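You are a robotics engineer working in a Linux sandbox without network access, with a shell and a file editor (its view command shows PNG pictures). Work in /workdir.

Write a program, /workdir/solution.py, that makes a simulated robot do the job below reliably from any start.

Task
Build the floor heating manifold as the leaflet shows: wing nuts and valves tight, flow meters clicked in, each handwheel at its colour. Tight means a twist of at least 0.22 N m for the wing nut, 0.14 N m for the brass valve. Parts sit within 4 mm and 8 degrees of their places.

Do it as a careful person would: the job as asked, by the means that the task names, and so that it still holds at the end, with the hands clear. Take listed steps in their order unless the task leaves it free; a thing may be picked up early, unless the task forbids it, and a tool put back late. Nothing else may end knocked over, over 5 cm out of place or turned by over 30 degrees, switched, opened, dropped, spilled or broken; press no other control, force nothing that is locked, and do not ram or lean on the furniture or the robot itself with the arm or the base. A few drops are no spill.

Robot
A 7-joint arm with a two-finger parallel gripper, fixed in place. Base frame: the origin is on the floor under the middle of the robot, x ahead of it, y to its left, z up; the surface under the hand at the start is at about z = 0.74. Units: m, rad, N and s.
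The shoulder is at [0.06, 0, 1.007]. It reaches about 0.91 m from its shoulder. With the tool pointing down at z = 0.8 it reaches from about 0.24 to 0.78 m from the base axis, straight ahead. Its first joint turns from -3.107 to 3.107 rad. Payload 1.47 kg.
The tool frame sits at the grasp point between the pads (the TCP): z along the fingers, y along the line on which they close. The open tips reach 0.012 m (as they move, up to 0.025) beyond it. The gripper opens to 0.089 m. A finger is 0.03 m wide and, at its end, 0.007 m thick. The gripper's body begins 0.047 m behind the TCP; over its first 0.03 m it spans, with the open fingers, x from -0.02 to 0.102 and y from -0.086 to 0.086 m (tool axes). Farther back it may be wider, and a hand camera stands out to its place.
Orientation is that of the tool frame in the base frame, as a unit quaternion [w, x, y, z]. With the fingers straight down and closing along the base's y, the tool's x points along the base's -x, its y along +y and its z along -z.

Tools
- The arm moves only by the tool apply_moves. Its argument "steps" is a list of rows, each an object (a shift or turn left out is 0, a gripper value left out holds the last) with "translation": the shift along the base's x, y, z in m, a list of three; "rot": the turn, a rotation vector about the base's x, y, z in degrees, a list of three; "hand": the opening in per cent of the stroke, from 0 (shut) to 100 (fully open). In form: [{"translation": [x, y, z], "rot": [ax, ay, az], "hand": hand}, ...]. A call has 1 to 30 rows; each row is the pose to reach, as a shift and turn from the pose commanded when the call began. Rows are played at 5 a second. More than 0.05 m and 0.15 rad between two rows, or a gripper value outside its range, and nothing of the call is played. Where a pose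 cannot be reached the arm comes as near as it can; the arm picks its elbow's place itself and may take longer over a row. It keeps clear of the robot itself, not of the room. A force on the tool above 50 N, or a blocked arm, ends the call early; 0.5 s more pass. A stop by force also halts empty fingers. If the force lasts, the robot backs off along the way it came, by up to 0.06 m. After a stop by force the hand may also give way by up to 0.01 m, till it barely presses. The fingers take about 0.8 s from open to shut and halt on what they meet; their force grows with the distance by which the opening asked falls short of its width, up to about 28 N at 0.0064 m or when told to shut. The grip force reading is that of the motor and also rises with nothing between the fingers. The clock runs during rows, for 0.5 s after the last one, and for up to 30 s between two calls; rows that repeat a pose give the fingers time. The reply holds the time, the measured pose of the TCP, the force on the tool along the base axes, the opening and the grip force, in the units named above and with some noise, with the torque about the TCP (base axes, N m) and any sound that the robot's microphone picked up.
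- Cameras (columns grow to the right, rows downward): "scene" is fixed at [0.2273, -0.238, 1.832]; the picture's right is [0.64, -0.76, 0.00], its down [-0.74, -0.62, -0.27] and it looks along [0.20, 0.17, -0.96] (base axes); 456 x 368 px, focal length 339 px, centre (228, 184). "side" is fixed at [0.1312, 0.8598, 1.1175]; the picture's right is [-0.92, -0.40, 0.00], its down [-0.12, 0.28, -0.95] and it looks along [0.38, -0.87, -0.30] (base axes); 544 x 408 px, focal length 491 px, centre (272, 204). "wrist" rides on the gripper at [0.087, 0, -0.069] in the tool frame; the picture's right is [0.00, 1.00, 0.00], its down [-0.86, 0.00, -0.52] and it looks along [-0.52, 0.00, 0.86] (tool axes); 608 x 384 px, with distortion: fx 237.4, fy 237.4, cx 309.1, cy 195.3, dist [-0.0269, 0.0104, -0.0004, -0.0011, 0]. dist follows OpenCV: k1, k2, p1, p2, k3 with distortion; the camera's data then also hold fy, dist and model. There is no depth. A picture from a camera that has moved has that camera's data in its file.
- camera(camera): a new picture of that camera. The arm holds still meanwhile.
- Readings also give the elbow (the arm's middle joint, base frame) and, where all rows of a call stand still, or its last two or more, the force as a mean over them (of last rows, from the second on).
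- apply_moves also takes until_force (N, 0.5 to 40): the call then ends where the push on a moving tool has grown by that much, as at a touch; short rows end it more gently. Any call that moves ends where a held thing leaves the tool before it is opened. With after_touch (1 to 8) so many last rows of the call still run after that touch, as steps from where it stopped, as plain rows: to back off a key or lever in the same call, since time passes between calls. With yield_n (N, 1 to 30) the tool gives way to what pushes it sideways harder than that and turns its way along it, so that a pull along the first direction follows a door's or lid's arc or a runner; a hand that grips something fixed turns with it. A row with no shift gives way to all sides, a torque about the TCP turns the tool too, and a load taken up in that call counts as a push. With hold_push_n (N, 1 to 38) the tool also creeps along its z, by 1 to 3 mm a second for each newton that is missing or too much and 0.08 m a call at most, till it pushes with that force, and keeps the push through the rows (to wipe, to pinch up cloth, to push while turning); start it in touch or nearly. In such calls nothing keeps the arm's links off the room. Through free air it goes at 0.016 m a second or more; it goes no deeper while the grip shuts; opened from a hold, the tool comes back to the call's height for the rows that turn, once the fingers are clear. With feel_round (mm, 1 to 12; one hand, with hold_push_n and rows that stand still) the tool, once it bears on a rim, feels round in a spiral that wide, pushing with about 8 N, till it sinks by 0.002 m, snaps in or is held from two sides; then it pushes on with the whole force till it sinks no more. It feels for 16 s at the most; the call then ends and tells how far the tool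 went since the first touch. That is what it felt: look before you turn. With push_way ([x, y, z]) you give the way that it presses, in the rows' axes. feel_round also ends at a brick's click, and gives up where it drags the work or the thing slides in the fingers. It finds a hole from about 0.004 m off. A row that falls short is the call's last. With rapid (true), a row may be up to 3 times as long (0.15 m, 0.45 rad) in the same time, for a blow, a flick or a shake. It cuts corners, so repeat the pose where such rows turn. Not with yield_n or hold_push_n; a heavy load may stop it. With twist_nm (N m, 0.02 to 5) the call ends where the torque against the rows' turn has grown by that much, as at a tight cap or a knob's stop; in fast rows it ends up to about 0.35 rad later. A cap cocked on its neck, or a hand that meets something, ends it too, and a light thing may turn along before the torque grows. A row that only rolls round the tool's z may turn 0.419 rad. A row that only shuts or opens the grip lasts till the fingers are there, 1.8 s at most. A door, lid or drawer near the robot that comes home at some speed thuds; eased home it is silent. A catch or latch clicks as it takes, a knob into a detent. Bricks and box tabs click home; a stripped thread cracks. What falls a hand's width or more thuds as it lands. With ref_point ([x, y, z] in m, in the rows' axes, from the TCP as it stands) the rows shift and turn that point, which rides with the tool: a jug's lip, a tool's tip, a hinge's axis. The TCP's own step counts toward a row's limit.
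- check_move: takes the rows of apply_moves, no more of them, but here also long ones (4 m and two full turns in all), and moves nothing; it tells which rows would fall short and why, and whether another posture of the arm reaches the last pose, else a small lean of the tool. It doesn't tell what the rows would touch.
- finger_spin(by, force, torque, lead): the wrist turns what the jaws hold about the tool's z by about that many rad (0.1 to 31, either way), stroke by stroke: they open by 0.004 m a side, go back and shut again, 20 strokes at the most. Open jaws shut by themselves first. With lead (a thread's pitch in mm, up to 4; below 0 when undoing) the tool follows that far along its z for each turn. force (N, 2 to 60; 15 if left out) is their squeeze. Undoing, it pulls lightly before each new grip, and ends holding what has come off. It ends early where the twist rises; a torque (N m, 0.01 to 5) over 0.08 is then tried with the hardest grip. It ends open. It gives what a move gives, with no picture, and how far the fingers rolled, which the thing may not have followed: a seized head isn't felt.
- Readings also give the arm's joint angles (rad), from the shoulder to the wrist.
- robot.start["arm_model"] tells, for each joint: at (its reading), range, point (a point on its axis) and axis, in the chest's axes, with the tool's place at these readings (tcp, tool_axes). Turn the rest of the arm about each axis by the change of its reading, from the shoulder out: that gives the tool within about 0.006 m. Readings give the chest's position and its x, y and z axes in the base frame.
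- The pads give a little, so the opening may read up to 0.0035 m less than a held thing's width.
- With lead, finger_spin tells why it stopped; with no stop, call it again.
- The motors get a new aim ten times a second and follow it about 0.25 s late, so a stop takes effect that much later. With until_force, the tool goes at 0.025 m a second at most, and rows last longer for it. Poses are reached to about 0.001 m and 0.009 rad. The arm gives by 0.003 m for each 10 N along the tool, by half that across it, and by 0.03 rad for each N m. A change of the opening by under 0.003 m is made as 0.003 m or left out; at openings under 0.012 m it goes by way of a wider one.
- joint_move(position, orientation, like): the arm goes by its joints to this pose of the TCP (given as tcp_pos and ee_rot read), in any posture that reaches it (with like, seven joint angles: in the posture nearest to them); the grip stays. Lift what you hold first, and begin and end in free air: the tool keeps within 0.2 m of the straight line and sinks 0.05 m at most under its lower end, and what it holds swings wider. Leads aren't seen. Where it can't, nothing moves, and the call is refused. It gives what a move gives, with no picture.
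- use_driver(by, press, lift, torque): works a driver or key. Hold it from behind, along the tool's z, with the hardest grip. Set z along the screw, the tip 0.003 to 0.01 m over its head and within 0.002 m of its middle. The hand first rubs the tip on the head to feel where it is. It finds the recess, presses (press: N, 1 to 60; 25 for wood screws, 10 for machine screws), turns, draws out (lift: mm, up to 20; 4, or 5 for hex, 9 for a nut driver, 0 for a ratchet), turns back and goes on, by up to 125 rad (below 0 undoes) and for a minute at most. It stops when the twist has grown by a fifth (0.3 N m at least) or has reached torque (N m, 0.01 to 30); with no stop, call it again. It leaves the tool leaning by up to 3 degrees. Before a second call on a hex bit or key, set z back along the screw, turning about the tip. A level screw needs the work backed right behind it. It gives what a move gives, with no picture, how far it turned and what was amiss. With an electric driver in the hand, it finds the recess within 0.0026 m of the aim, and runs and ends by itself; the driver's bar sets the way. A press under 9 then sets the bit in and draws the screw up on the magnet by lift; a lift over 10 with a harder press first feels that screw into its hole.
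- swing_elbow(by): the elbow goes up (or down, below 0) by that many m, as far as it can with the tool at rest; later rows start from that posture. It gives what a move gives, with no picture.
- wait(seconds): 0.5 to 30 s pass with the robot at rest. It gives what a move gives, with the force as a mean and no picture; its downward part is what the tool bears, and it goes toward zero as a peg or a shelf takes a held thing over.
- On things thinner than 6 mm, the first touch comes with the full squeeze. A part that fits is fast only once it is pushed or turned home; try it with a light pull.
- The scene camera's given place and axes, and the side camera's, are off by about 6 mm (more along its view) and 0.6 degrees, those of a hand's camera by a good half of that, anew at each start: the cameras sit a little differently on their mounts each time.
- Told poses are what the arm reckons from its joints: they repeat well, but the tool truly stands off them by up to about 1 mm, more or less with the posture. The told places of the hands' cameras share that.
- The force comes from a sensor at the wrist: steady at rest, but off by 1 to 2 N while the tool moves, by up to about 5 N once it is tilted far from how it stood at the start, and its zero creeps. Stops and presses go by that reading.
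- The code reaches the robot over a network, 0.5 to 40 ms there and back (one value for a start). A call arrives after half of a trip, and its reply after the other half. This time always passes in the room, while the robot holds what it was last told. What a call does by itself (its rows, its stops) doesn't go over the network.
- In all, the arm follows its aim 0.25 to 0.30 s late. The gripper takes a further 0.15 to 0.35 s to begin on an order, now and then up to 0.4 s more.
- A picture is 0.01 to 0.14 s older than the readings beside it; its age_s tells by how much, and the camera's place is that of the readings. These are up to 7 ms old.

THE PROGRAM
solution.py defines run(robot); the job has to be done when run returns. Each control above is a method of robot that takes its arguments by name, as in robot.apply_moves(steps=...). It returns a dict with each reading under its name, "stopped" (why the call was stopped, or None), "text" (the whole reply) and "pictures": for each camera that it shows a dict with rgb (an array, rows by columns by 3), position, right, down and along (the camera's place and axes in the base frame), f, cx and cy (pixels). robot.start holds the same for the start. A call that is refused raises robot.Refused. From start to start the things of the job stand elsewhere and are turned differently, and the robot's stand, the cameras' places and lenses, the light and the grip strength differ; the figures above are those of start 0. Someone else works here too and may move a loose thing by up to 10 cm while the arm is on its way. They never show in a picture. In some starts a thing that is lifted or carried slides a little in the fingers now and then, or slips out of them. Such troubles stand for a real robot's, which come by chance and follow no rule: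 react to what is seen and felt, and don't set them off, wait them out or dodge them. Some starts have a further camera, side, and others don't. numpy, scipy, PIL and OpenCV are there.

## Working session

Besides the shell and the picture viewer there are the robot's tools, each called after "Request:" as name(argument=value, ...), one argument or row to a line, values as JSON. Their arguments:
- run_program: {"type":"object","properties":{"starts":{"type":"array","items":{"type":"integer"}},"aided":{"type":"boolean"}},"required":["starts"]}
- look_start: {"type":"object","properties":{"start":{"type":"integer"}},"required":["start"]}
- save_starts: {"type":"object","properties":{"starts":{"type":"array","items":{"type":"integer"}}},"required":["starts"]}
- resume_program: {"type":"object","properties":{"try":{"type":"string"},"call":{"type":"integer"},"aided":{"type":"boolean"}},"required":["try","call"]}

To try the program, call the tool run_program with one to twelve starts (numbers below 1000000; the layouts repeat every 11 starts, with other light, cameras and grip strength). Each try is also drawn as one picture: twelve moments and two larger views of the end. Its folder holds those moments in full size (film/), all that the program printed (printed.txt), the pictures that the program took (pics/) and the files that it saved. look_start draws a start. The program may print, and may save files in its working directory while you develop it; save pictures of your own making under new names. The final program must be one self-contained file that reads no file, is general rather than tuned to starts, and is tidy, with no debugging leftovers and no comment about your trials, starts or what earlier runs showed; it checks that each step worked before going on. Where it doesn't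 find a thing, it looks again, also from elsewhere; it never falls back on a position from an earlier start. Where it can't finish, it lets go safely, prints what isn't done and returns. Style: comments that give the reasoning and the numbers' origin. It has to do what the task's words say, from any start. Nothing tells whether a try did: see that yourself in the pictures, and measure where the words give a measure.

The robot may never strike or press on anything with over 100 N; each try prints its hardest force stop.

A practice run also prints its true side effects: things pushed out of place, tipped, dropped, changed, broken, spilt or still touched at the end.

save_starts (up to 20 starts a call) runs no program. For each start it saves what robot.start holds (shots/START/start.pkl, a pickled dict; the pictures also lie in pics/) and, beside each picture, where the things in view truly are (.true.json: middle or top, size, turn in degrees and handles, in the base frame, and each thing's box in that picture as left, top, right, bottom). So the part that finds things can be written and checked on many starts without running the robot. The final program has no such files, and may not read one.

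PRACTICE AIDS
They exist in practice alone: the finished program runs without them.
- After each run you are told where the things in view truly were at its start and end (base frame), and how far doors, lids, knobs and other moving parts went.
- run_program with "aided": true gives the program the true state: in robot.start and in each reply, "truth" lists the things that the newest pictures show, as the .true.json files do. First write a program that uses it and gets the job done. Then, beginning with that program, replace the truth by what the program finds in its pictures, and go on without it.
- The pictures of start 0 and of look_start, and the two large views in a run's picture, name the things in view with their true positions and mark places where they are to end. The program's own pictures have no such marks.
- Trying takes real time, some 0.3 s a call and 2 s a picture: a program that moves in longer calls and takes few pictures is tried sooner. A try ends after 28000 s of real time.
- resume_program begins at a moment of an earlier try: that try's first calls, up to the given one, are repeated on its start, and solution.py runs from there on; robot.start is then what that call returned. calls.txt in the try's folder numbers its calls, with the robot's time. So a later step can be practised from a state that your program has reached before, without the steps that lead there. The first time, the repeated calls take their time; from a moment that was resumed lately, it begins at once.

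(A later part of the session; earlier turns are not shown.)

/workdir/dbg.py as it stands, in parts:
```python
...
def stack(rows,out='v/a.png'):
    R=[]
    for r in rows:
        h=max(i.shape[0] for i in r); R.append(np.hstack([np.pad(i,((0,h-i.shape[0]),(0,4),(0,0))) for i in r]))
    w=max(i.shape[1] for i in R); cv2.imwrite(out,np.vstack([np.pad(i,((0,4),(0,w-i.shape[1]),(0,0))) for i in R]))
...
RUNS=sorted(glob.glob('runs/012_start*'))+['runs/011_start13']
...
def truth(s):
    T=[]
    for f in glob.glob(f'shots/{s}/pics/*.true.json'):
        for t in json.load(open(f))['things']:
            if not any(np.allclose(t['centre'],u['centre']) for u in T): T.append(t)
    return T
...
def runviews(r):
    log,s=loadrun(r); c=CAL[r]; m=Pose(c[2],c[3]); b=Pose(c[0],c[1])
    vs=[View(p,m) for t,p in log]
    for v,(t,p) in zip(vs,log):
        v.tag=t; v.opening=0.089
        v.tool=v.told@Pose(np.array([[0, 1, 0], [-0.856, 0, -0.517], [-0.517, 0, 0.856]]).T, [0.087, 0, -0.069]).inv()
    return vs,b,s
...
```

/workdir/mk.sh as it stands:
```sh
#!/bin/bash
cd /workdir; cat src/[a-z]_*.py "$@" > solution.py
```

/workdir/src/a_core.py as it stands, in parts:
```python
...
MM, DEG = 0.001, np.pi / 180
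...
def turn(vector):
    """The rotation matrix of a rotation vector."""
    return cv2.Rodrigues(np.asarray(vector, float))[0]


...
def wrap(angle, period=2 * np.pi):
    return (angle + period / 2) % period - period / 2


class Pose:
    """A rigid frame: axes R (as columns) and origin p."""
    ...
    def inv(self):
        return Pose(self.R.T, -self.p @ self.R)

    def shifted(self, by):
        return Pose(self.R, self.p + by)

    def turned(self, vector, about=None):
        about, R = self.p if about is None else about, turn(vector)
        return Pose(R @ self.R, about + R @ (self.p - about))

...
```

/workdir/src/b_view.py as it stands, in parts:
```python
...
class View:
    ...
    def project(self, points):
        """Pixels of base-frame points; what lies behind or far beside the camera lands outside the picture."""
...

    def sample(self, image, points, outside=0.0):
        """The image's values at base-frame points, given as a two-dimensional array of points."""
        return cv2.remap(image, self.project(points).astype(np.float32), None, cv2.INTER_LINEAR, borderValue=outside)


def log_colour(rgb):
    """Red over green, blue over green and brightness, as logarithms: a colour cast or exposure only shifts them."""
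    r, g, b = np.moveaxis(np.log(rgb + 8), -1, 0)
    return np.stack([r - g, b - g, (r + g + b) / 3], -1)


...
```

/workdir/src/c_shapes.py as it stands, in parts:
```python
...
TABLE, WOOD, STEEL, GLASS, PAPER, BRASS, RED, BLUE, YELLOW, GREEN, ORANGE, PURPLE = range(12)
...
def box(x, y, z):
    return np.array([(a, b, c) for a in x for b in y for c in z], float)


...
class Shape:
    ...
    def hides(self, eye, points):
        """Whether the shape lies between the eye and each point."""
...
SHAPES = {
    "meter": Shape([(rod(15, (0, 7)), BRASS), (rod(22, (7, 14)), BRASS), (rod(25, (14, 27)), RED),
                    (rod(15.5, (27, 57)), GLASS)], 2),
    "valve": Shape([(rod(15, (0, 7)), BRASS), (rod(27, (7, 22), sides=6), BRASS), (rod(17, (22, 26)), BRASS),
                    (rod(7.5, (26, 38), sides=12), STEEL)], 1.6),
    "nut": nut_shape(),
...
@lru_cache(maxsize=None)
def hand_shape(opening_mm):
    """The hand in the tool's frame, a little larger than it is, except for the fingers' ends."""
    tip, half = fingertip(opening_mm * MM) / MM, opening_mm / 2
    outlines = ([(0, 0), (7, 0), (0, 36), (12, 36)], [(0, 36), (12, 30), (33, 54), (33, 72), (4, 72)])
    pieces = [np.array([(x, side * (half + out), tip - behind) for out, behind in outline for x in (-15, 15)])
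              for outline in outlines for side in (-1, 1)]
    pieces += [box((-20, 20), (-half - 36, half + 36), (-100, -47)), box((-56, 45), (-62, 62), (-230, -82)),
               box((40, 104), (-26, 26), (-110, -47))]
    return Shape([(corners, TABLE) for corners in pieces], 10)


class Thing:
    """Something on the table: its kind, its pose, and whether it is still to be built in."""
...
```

View /workdir/v/a.png

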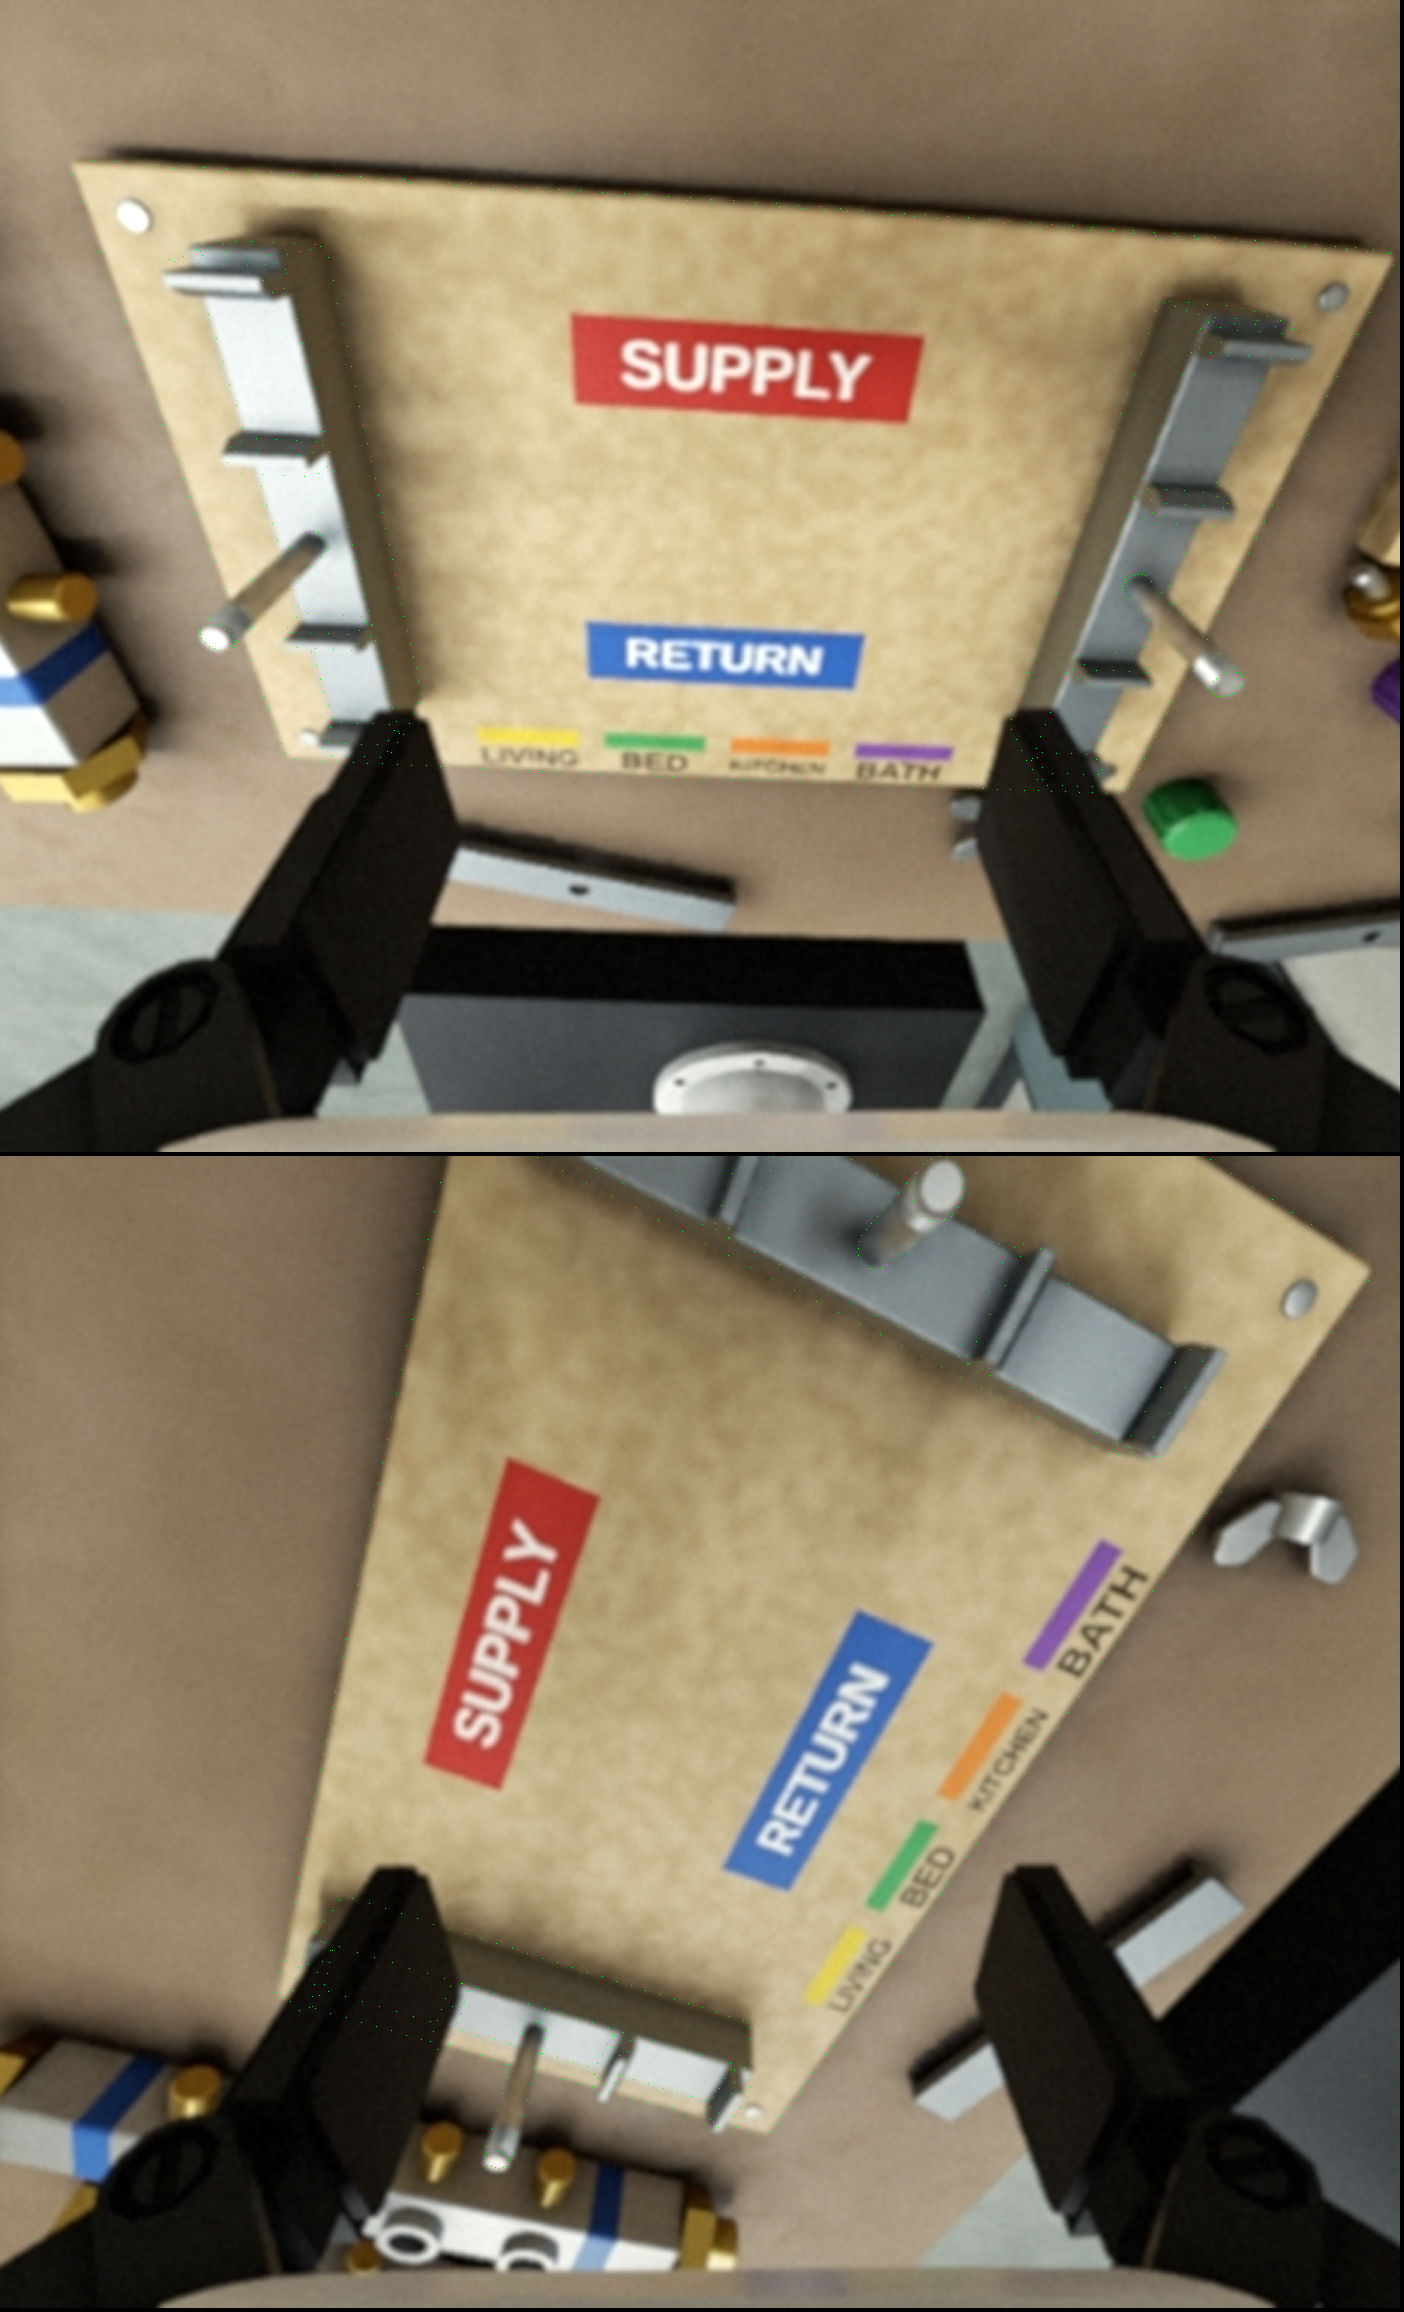

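```bash
cd /workdir; cat >> dbg.py <<'E'
def truething(t):
    n=t['name']; c=np.array(t['centre']); R=turn(Z*t['yaw']*DEG)
    kind={'flow meter':'meter','brass valve':'valve','wing nut':'nut','clamp strap':'strap','blue return bar':'blue bar','red supply bar':'red bar'}.get(n) or n.replace('hand','')
    if t['tilt']>3: return Thing(kind,Pose(R,c-R@SHAPES[kind].middle)),False
    return Thing(kind,Pose(R,c-R@SHAPES[kind].middle)),True
E
cat > t6.py <<'E'
from dbg import *
import matplotlib
E
python3 t6.py 2>&1 | tail -1
cat > t6.py <<'E'
from dbg import *
data={}
for r in RUNS:
    vs,b,s=runviews(r); things=[t for t,ok in map(truething,truth(s)) if ok]+[Thing('board',b)]
    g=np.stack(np.meshgrid(np.linspace(-550,550,111),np.linspace(-160,140,31),[0]),-1)[:,:,0]*MM
    ref=None
    for v in vs:
        if v.tag=='cal': continue
        C=log_colour(v.rgb); px=v.project(b(g)); ok=(px[...,0]>0)&(px[...,0]<607)&(px[...,1]>0)&(px[...,1]<230)&(abs(g[...,0])>.19)
        tb=v.sample(C,b(g))[ok]
        if len(tb)<100: continue
        ref=np.median(tb,0); data.setdefault(0,[]).append(tb[::5]-ref)
        for t in things:
            P,N,M=t.shape.faces; eye=t.pose.inv()(v.camera.p); d=eye-P; d/=np.linalg.norm(d,axis=1)[:,None]
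            k=(N*d).sum(1)>.3; refl=(2*(N*d).sum(1)[:,None]*N-d)[:,2]
            k&=~t.shape.hides(eye,P); px=v.project(t.pose(P)); k&=(px[:,0]>0)&(px[:,0]<607)&(px[:,1]>0)&(px[:,1]<230)
            if t.kind=='board': k&=(M==WOOD)&(abs(P[:,1])<.03)
            if not k.any(): continue
            c=v.sample(C,t.pose(P[k])[None])[0]-ref; m=np.where((M[k]==STEEL)&(refl[k]<0),PAPER,M[k])
            for mm in set(m): data.setdefault(mm,[]).append(c[m==mm])
names='TABLE WOOD STEEL GLASS STEELSIDE BRASS RED BLUE YELLOW GREEN ORANGE PURPLE'.split(); ims=[]
for m in range(12):
    d=np.vstack(data[m]); print(names[m],len(d),np.median(d,0).round(2),(1.48*np.median(abs(d-np.median(d,0)),0)).round(2))
    row=[]
    for i,j in (0,1),(2,1):
        H=np.histogram2d(-d[:,j],d[:,i],150,[[-1.5,1.5],[-1.5,1.5]])[0]; H=(255*(H/H.max())**.35).astype('u1'); H=cv2.resize(np.dstack([H]*3),None,fx=2,fy=2,interpolation=0)
        for k in range(0,300,50): H[k,::3,2]=200;H[::3,k,2]=200
        cv2.putText(H,names[m]+' '+'abl'[i]+'/b',(2,12),0,.45,(0,255,255)); row.append(H)
    ims.append(np.hstack(row))
stack([ims[i:i+3] for i in range(0,12,3)])
E
python3 t6.py
```

```text
ModuleNotFoundError: No module named 'matplotlib'
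TABLE 18045 [-0.  0. -0.] [0.04 0.05 0.26]
WOOD 10578 [-0.07 -0.    0.43] [0.04 0.06 0.16]
STEEL 39375 [-0.15  0.19  0.35] [0.05 0.06 0.31]
GLASS 7945 [ 0.36  0.09 -0.06] [0.31 0.06 0.25]
STEELSIDE 17871 [ 0.02 -0.04 -0.53] [0.06 0.11 0.33]
BRASS 35452 [ 0.12 -0.64 -0.39] [0.14 0.36 0.41]
RED 8164 [ 0.88 -0.03 -0.45] [0.28 0.17 0.42]
BLUE 1924 [-0.54  0.65 -0.29] [0.23 0.15 0.67]
YELLOW 14523 [-0.02 -1.04  0.07] [0.09 0.25 0.29]
GREEN 11261 [-0.86 -0.32 -0.12] [0.19 0.18 0.43]
ORANGE 11936 [ 0.4  -0.7  -0.13] [0.18 0.16 0.34]
PURPLE 11711 [0.28 0.87 0.01] [0.11 0.13 0.34]
```

View /workdir/v/a.png

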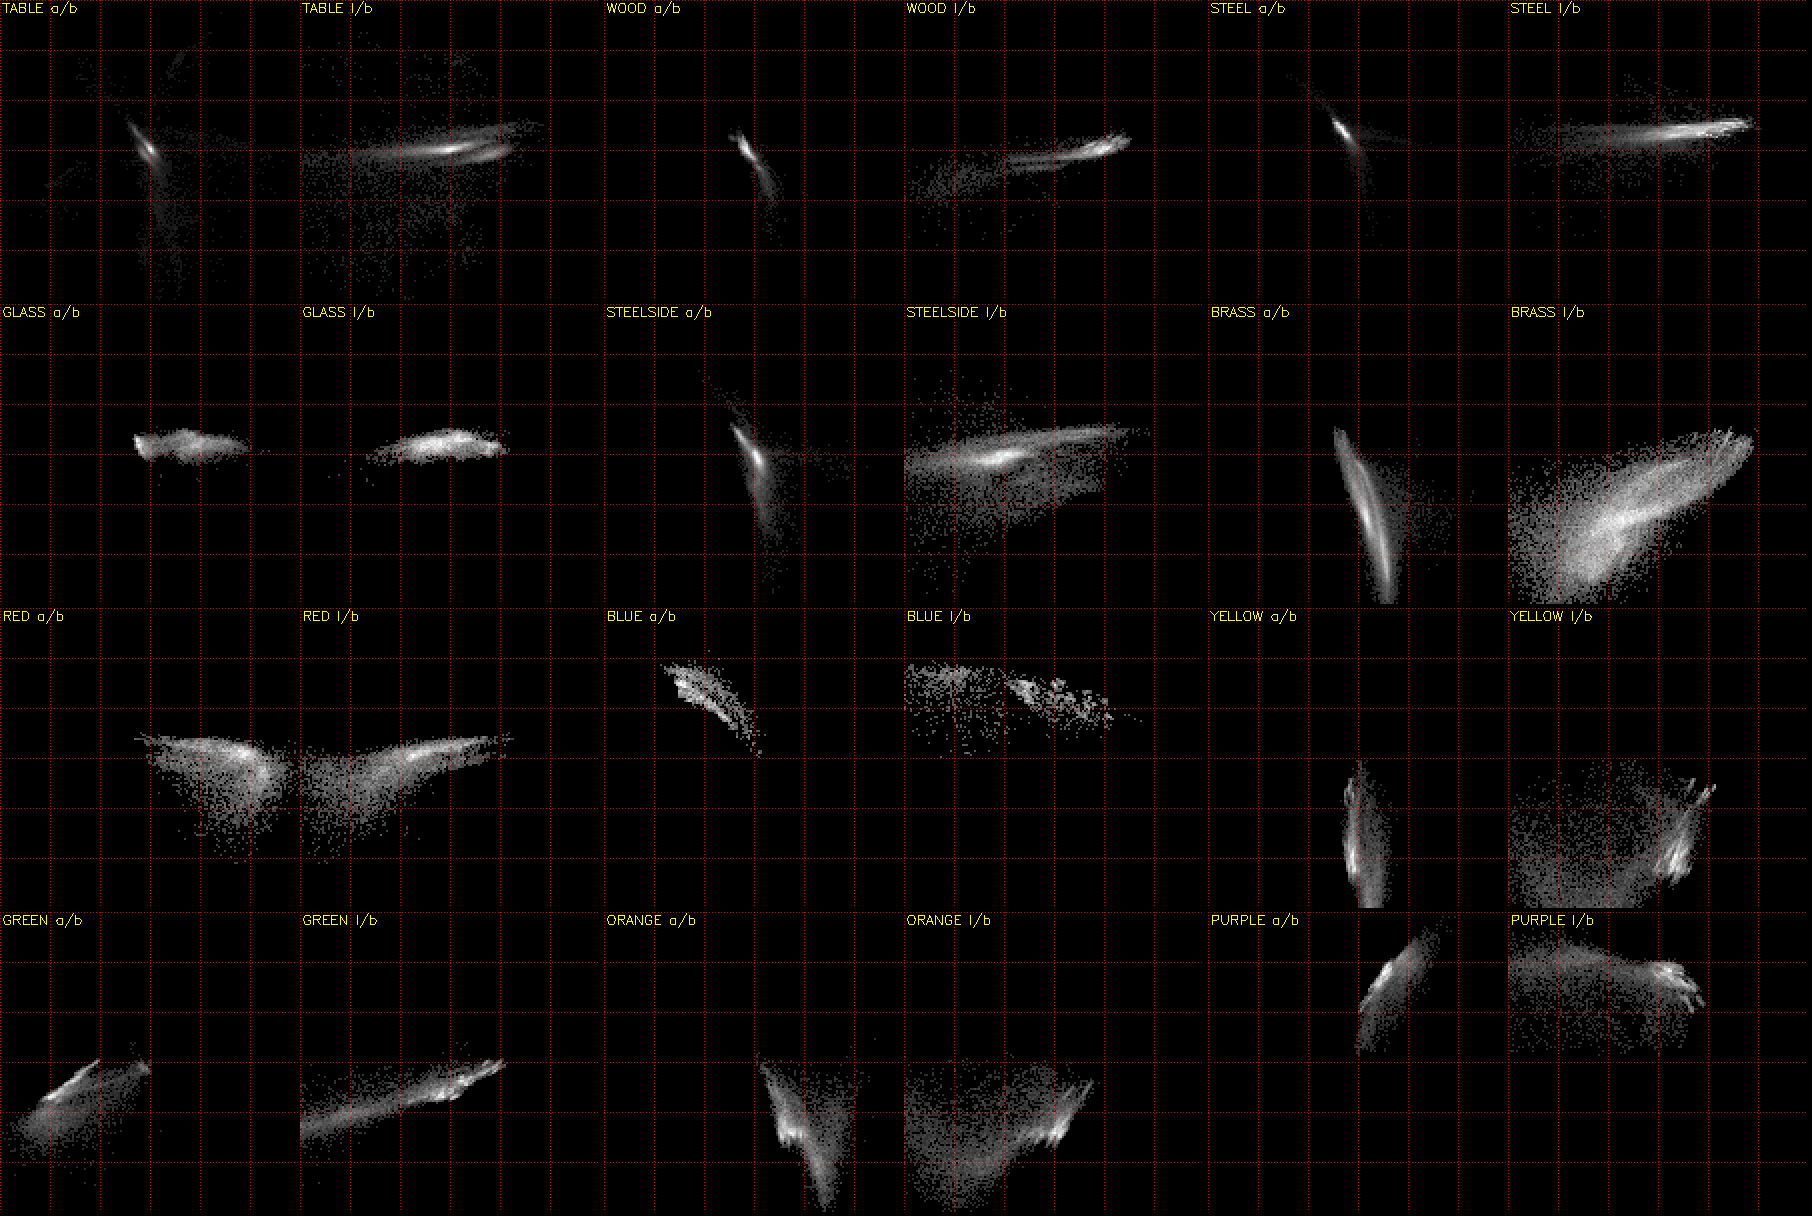

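```bash
cd /workdir; python3 - <<'E'
s=open('src/c_shapes.py').read()
s=s.replace('''def hand_shape(opening_mm):
    """The hand in the tool's frame, a little larger than it is, except for the fingers' ends."""''','''def hand_shape(opening_mm, whole=True):
    """The hand in the tool's frame, a little larger than it is; if not whole, what its own camera sees of it."""''')
s=s.replace('''    pieces += [box((-20, 20), (-half - 36, half + 36), (-100, -47)), box((-56, 45), (-62, 62), (-230, -82)),
               box((40, 104), (-26, 26), (-110, -47))]
''','''    pieces += [box((-20, 20), (-half - 36, half + 36), (-100, -47))]
    if whole:
        pieces += [box((-56, 45), (-62, 62), (-230, -82)), box((40, 104), (-26, 26), (-110, -47))]
''')
open('src/c_shapes.py','w').write(s)
E
cat > src/d_match.py <<'E'


# ---------------------------------------------------------------- matching shapes to pictures

# Seen from the table's colour, each material lies along a ray in the plane of the two log colour ratios:
# its direction and spread in degrees, and the distance from which on a pixel counts as that material.
HUES = {STEEL: (128, 50, 0.12), PAPER: (128, 50, 0.12), GLASS: (95, 80, 0.09), BRASS: (-79, 22, 0.27),
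        RED: (-4, 34, 0.38), BLUE: (130, 28, 0.5), YELLOW: (-88, 15, 0.5), GREEN: (-160, 35, 0.35),
        ORANGE: (-60, 15, 0.45), PURPLE: (72, 28, 0.4)}


def ramp(x):
    return np.clip(x + 0.5, 0, 1)


def read_picture(view, table_colour):
    """Gives the view its maps: how much each pixel looks like each material, and its edges by direction."""
    smooth = cv2.GaussianBlur(view.rgb, (0, 0), 0.7)
    colour = log_colour(smooth)
    a, b = np.moveaxis(colour[..., :2] - table_colour, -1, 0)
    light = colour[..., 2] - np.median(colour[:len(colour) * 3 // 5, :, 2])
    hue, distance = np.arctan2(b, a) / DEG, np.hypot(a, b)
    looks = np.zeros((12,) + a.shape, np.float32)
    for material, (direction, spread, least) in HUES.items():
        looks[material] = ramp(2 - 2 * np.abs(wrap(hue - direction, 360)) / spread) * ramp(1.2 * (distance / least - 1))
    looks[[STEEL, PAPER, GLASS]] *= ramp(colour[..., 2] * 2 - 7.6)  # the black fingers have no colour either
    looks[[STEEL, PAPER]] *= ramp(5 - 10 * distance)
    looks[BRASS] = np.maximum(looks[BRASS], 0.6 * ramp(4 * (light - 0.7)))  # a gleam on brass is white
    looks[YELLOW] *= 0.5 + 0.5 * ramp(3 * (distance + 0.8 * light - 0.7))  # brass that strong in colour is dark
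    looks[WOOD] = ramp(-14 * (a + 0.6 * b + 0.04)) * ramp(4 - 8 * distance)
    view.looks = looks

    # The edge maps are 1 on an edge's crest however strong it is, and hold twice its normal's angle.
    gx, gy = (cv2.Sobel(np.log(smooth + 25), cv2.CV_32F, *order, scale=1 / 8) for order in ((1, 0), (0, 1)))
    xx, yy, xy = (gx * gx).sum(2), (gy * gy).sum(2), (gx * gy).sum(2)
    crest = cv2.dilate(xx + yy, np.ones((3, 3), np.uint8)) + 0.004
    view.ridges = np.dstack([(xx - yy) / crest, 2 * xy / crest])
    return view


class Sighting:
    """What a view should show of a thing at about its pose: its faces, its edges and a rim of background."""

    def __init__(self, view, thing, others=(), most=260):
        self.view, shape, pose = view, thing.shape, thing.pose
        eye = pose.inv()(view.camera.p)

        def towards_eye(points):
            return (eye - points) / np.linalg.norm(eye - points, axis=1)[:, None]

        def thin(chosen, limit):
            chosen = np.flatnonzero(chosen)
            return chosen[np.linspace(0, len(chosen) - 1, min(limit, len(chosen))).astype(int)], max(1, len(chosen) / limit)

        points, normals, materials = shape.faces
        rays = towards_eye(points)
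        facing = (normals * rays).sum(1)
        # Steel that mirrors the table has the table's colour.
        mirrors = (materials == STEEL) & ((2 * facing[:, None] * normals - rays) @ pose.R[2] < 0.1)
        k, share = thin((facing > 0.1) & ~mirrors, most)
        faces, face_materials, areas = points[k], materials[k], facing[k] * share * shape.spacing ** 2

        points, tangents, one, other, lengths, materials = shape.edges
        rays = towards_eye(points)
        front_one, front_other = (one * rays).sum(1) > 0, (other * rays).sum(1) > 0
        outline = front_one != front_other
        k, share = thin(outline | (front_one & front_other & ((one * other).sum(1) < 0.6)), most)
        outward = np.cross(tangents[k], rays[k])
        lengths = lengths[k] * share * np.linalg.norm(outward, axis=1) * np.where(outline[k], 1, 0.6)
        outward *= (np.sign((outward * (one + other)[k]).sum(1)) / (np.linalg.norm(outward, axis=1) + 1e-9))[:, None]
        edges, tangents, outline = points[k], tangents[k], outline[k]
        rim = edges[outline] + outward[outline] * max(2.5 * MM, shape.spacing)

        points = np.vstack([faces, edges, rim])
        role = np.repeat([0, 1, 2], [len(faces), len(edges), len(rim)])
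        seen = ~shape.hides(eye, np.where(role[:, None] == 2, 2 * points - eye, points))
        weight = np.r_[areas, lengths, lengths[outline]] * seen
        whole = np.array([weight[role == r].sum() for r in range(3)]) + 1e-12
        seen &= view.shows(pose(points), others)
        self.share = weight[seen & (role == 1)].sum() / whole[1]
        self.points, self.role, self.weight = pose(points[seen]), role[seen], (weight / whole[role])[seen]
        self.material = np.r_[face_materials, materials[k], materials[k][outline]][seen]
        on_edge = self.points[self.role == 1]
        along = view.project(on_edge + tangents[seen[role == 1]] @ pose.R.T * MM) - view.project(on_edge)
        angle = 2 * np.arctan2(along[:, 0], -along[:, 1])
        self.normals = np.c_[np.cos(angle), np.sin(angle)]

    def scores(self, turns, shifts):
        """How well the picture agrees after each of these moves of the thing: about 1 at best, 0 for bare table."""
        if not len(self.points):
            return np.zeros(len(shifts))
        pixels = self.view.project(self.points @ turns.transpose(0, 2, 1) + shifts[:, None]).astype(np.float32)
        rows, columns = self.view.rgb.shape[:2]
        stacked = np.stack([pixels[..., 0], np.clip(pixels[..., 1], 0, rows - 1) + rows * self.material], -1)
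        looks = cv2.remap(self.view.looks.reshape(-1, columns), stacked.astype(np.float32), None, cv2.INTER_LINEAR)
        score = looks @ (self.weight * np.array([0.6, 0, -0.4])[self.role])
        if len(self.normals):
            ridges = cv2.remap(self.view.ridges, np.ascontiguousarray(pixels[:, self.role == 1]), None, cv2.INTER_LINEAR)
            score += 0.8 * (ridges * self.normals).sum(2) @ self.weight[self.role == 1]
        return score


def fit(thing, views, others, freedom, rounds=5, tries=60):
    """Moves the thing to where the views show it best, and returns its score and how many views' worth was seen.

    Each row of freedom is a turn about the thing's middle and a shift, by about as much as it may be off.
    The search draws moves at random and narrows in on the best of them."""
    sightings = [s for s in (Sighting(view, thing, others) for view in views) if s.share > 0.15]
    if not sightings:
        return 0.0, 0.0
    middle, random = thing.middle, np.random.default_rng(0)
    weights = np.array([1 / np.linalg.norm(s.view.camera.p - middle) for s in sightings])
    weights /= weights @ [max(s.share, 0.6) for s in sightings]

    def scores(steps):
        moves = steps @ freedom
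        turns = Rotation.from_rotvec(moves[:, :3]).as_matrix()
        shifts = middle - turns @ middle + moves[:, 3:]
        return weights @ [s.scores(turns, shifts) for s in sightings] - 0.004 * (steps ** 2).sum(1)

    mean, spread = np.zeros(len(freedom)), np.ones(len(freedom))
    for _ in range(rounds):
        steps = np.vstack([mean, mean + spread * random.standard_normal((tries, len(mean)))])
        best = steps[np.argsort(-scores(steps))[:max(4, tries // 10)]]
        rank = 1 / np.arange(1, len(best) + 1)
        mean = np.average(best, 0, rank)
        spread = 0.7 * np.sqrt(np.average((best - mean) ** 2, 0, rank)) + 0.3 * spread
    move = mean @ freedom
    thing.pose = thing.pose.turned(move[:3], middle).shifted(move[3:])
    return scores(mean[None])[0], sum(s.share for s in sightings)


def on_table(shift, angle):
    """The freedom of a thing that rests on the table."""
    return np.array([np.r_[0, 0, 0, X * shift], np.r_[0, 0, 0, Y * shift], np.r_[Z * angle, 0, 0, 0]])
E
python3 - <<'E'
s=open('/workdir/src/b_view.py').read()
s=s.replace('''    def sample(self, image''','''    def shows(self, points, things=()):
        """Which points are in the picture and hidden neither by the fingers nor by one of the things."""
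        pixels, eye = self.project(points), self.camera.p
        seen = ((pixels > 2) & (pixels < np.array(self.rgb.shape[1::-1]) - 3)).all(1)
        screens = [(thing.shape, thing.pose) for thing in things]
        if self.tool is not None:
            screens.append((hand_shape(round(self.opening / MM), False), self.tool))
        rays = (points - eye) / ((points - eye) ** 2).sum(1)[:, None] ** 0.5
        for shape, pose in screens:
            to_middle = pose(shape.middle) - eye
            near = seen & (to_middle @ to_middle - (rays @ to_middle) ** 2 < shape.radius ** 2)
            if near.any():
                inverse = pose.inv()
                seen[near] = ~shape.hides(inverse(eye), inverse(points[near]))
        return seen

    def sample(self, image''')
open('/workdir/src/b_view.py','w').write(s)
E
./mk.sh
cat >> dbg.py <<'E'
def prep(r):
    vs,b,s=runviews(r)
    g=np.stack(np.meshgrid(np.r_[-500:-190:10,190:500:10],np.r_[-150:150:10],[0]),-1).reshape(-1,3)*MM
    cs=[v.sample(log_colour(v.rgb),b(g)[None])[0][v.shows(b(g))] for v in vs]
    tc=np.median(np.vstack([c for c,v in zip(cs,vs) if v.tag=='survey']),0)[:2]
    for v in vs: read_picture(v,tc)
    return vs,b,s,tc,cs
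E
cat > t7.py <<'E'
from dbg import *
ims=[]
for r in RUNS:
    vs,b,s,tc,cs=prep(r); print(s,tc.round(2),np.std([np.median(c,0) for c in cs if len(c)>200],0).round(3))
    if s in (0,4,7):
      for v in vs[8],vs[-5]:
        L=v.looks
        ims.append([v.rgb[...,::-1].astype('u1'),(255*np.dstack([L[STEEL],L[BRASS],L[RED]])).astype('u1'),(255*np.dstack([np.hypot(*v.ridges.transpose(2,0,1)),L[WOOD],np.maximum(L[YELLOW],L[ORANGE])])).astype('u1')])
stack(ims[1:])
E
python3 t7.py
```

```text
0 [ 0.13 -0.22] [0.017 0.027 0.105]
1 [ 0.18 -0.24] [0.024 0.033 0.114]
3 [ 0.21 -0.24] [0.016 0.026 0.072]
4 [ 0.23 -0.31] [0.022 0.031 0.147]
5 [ 0.15 -0.22] [0.018 0.029 0.149]
6 [ 0.12 -0.2 ] [0.017 0.028 0.109]
7 [ 0.16 -0.26] [0.021 0.031 0.084]
8 [ 0.21 -0.26] [0.028 0.032 0.097]
9 [ 0.24 -0.29] [0.022 0.03  0.092]
10 [ 0.13 -0.2 ] [0.013 0.025 0.116]
2 [ 0.17 -0.22] [0.017 0.027 0.107]
```

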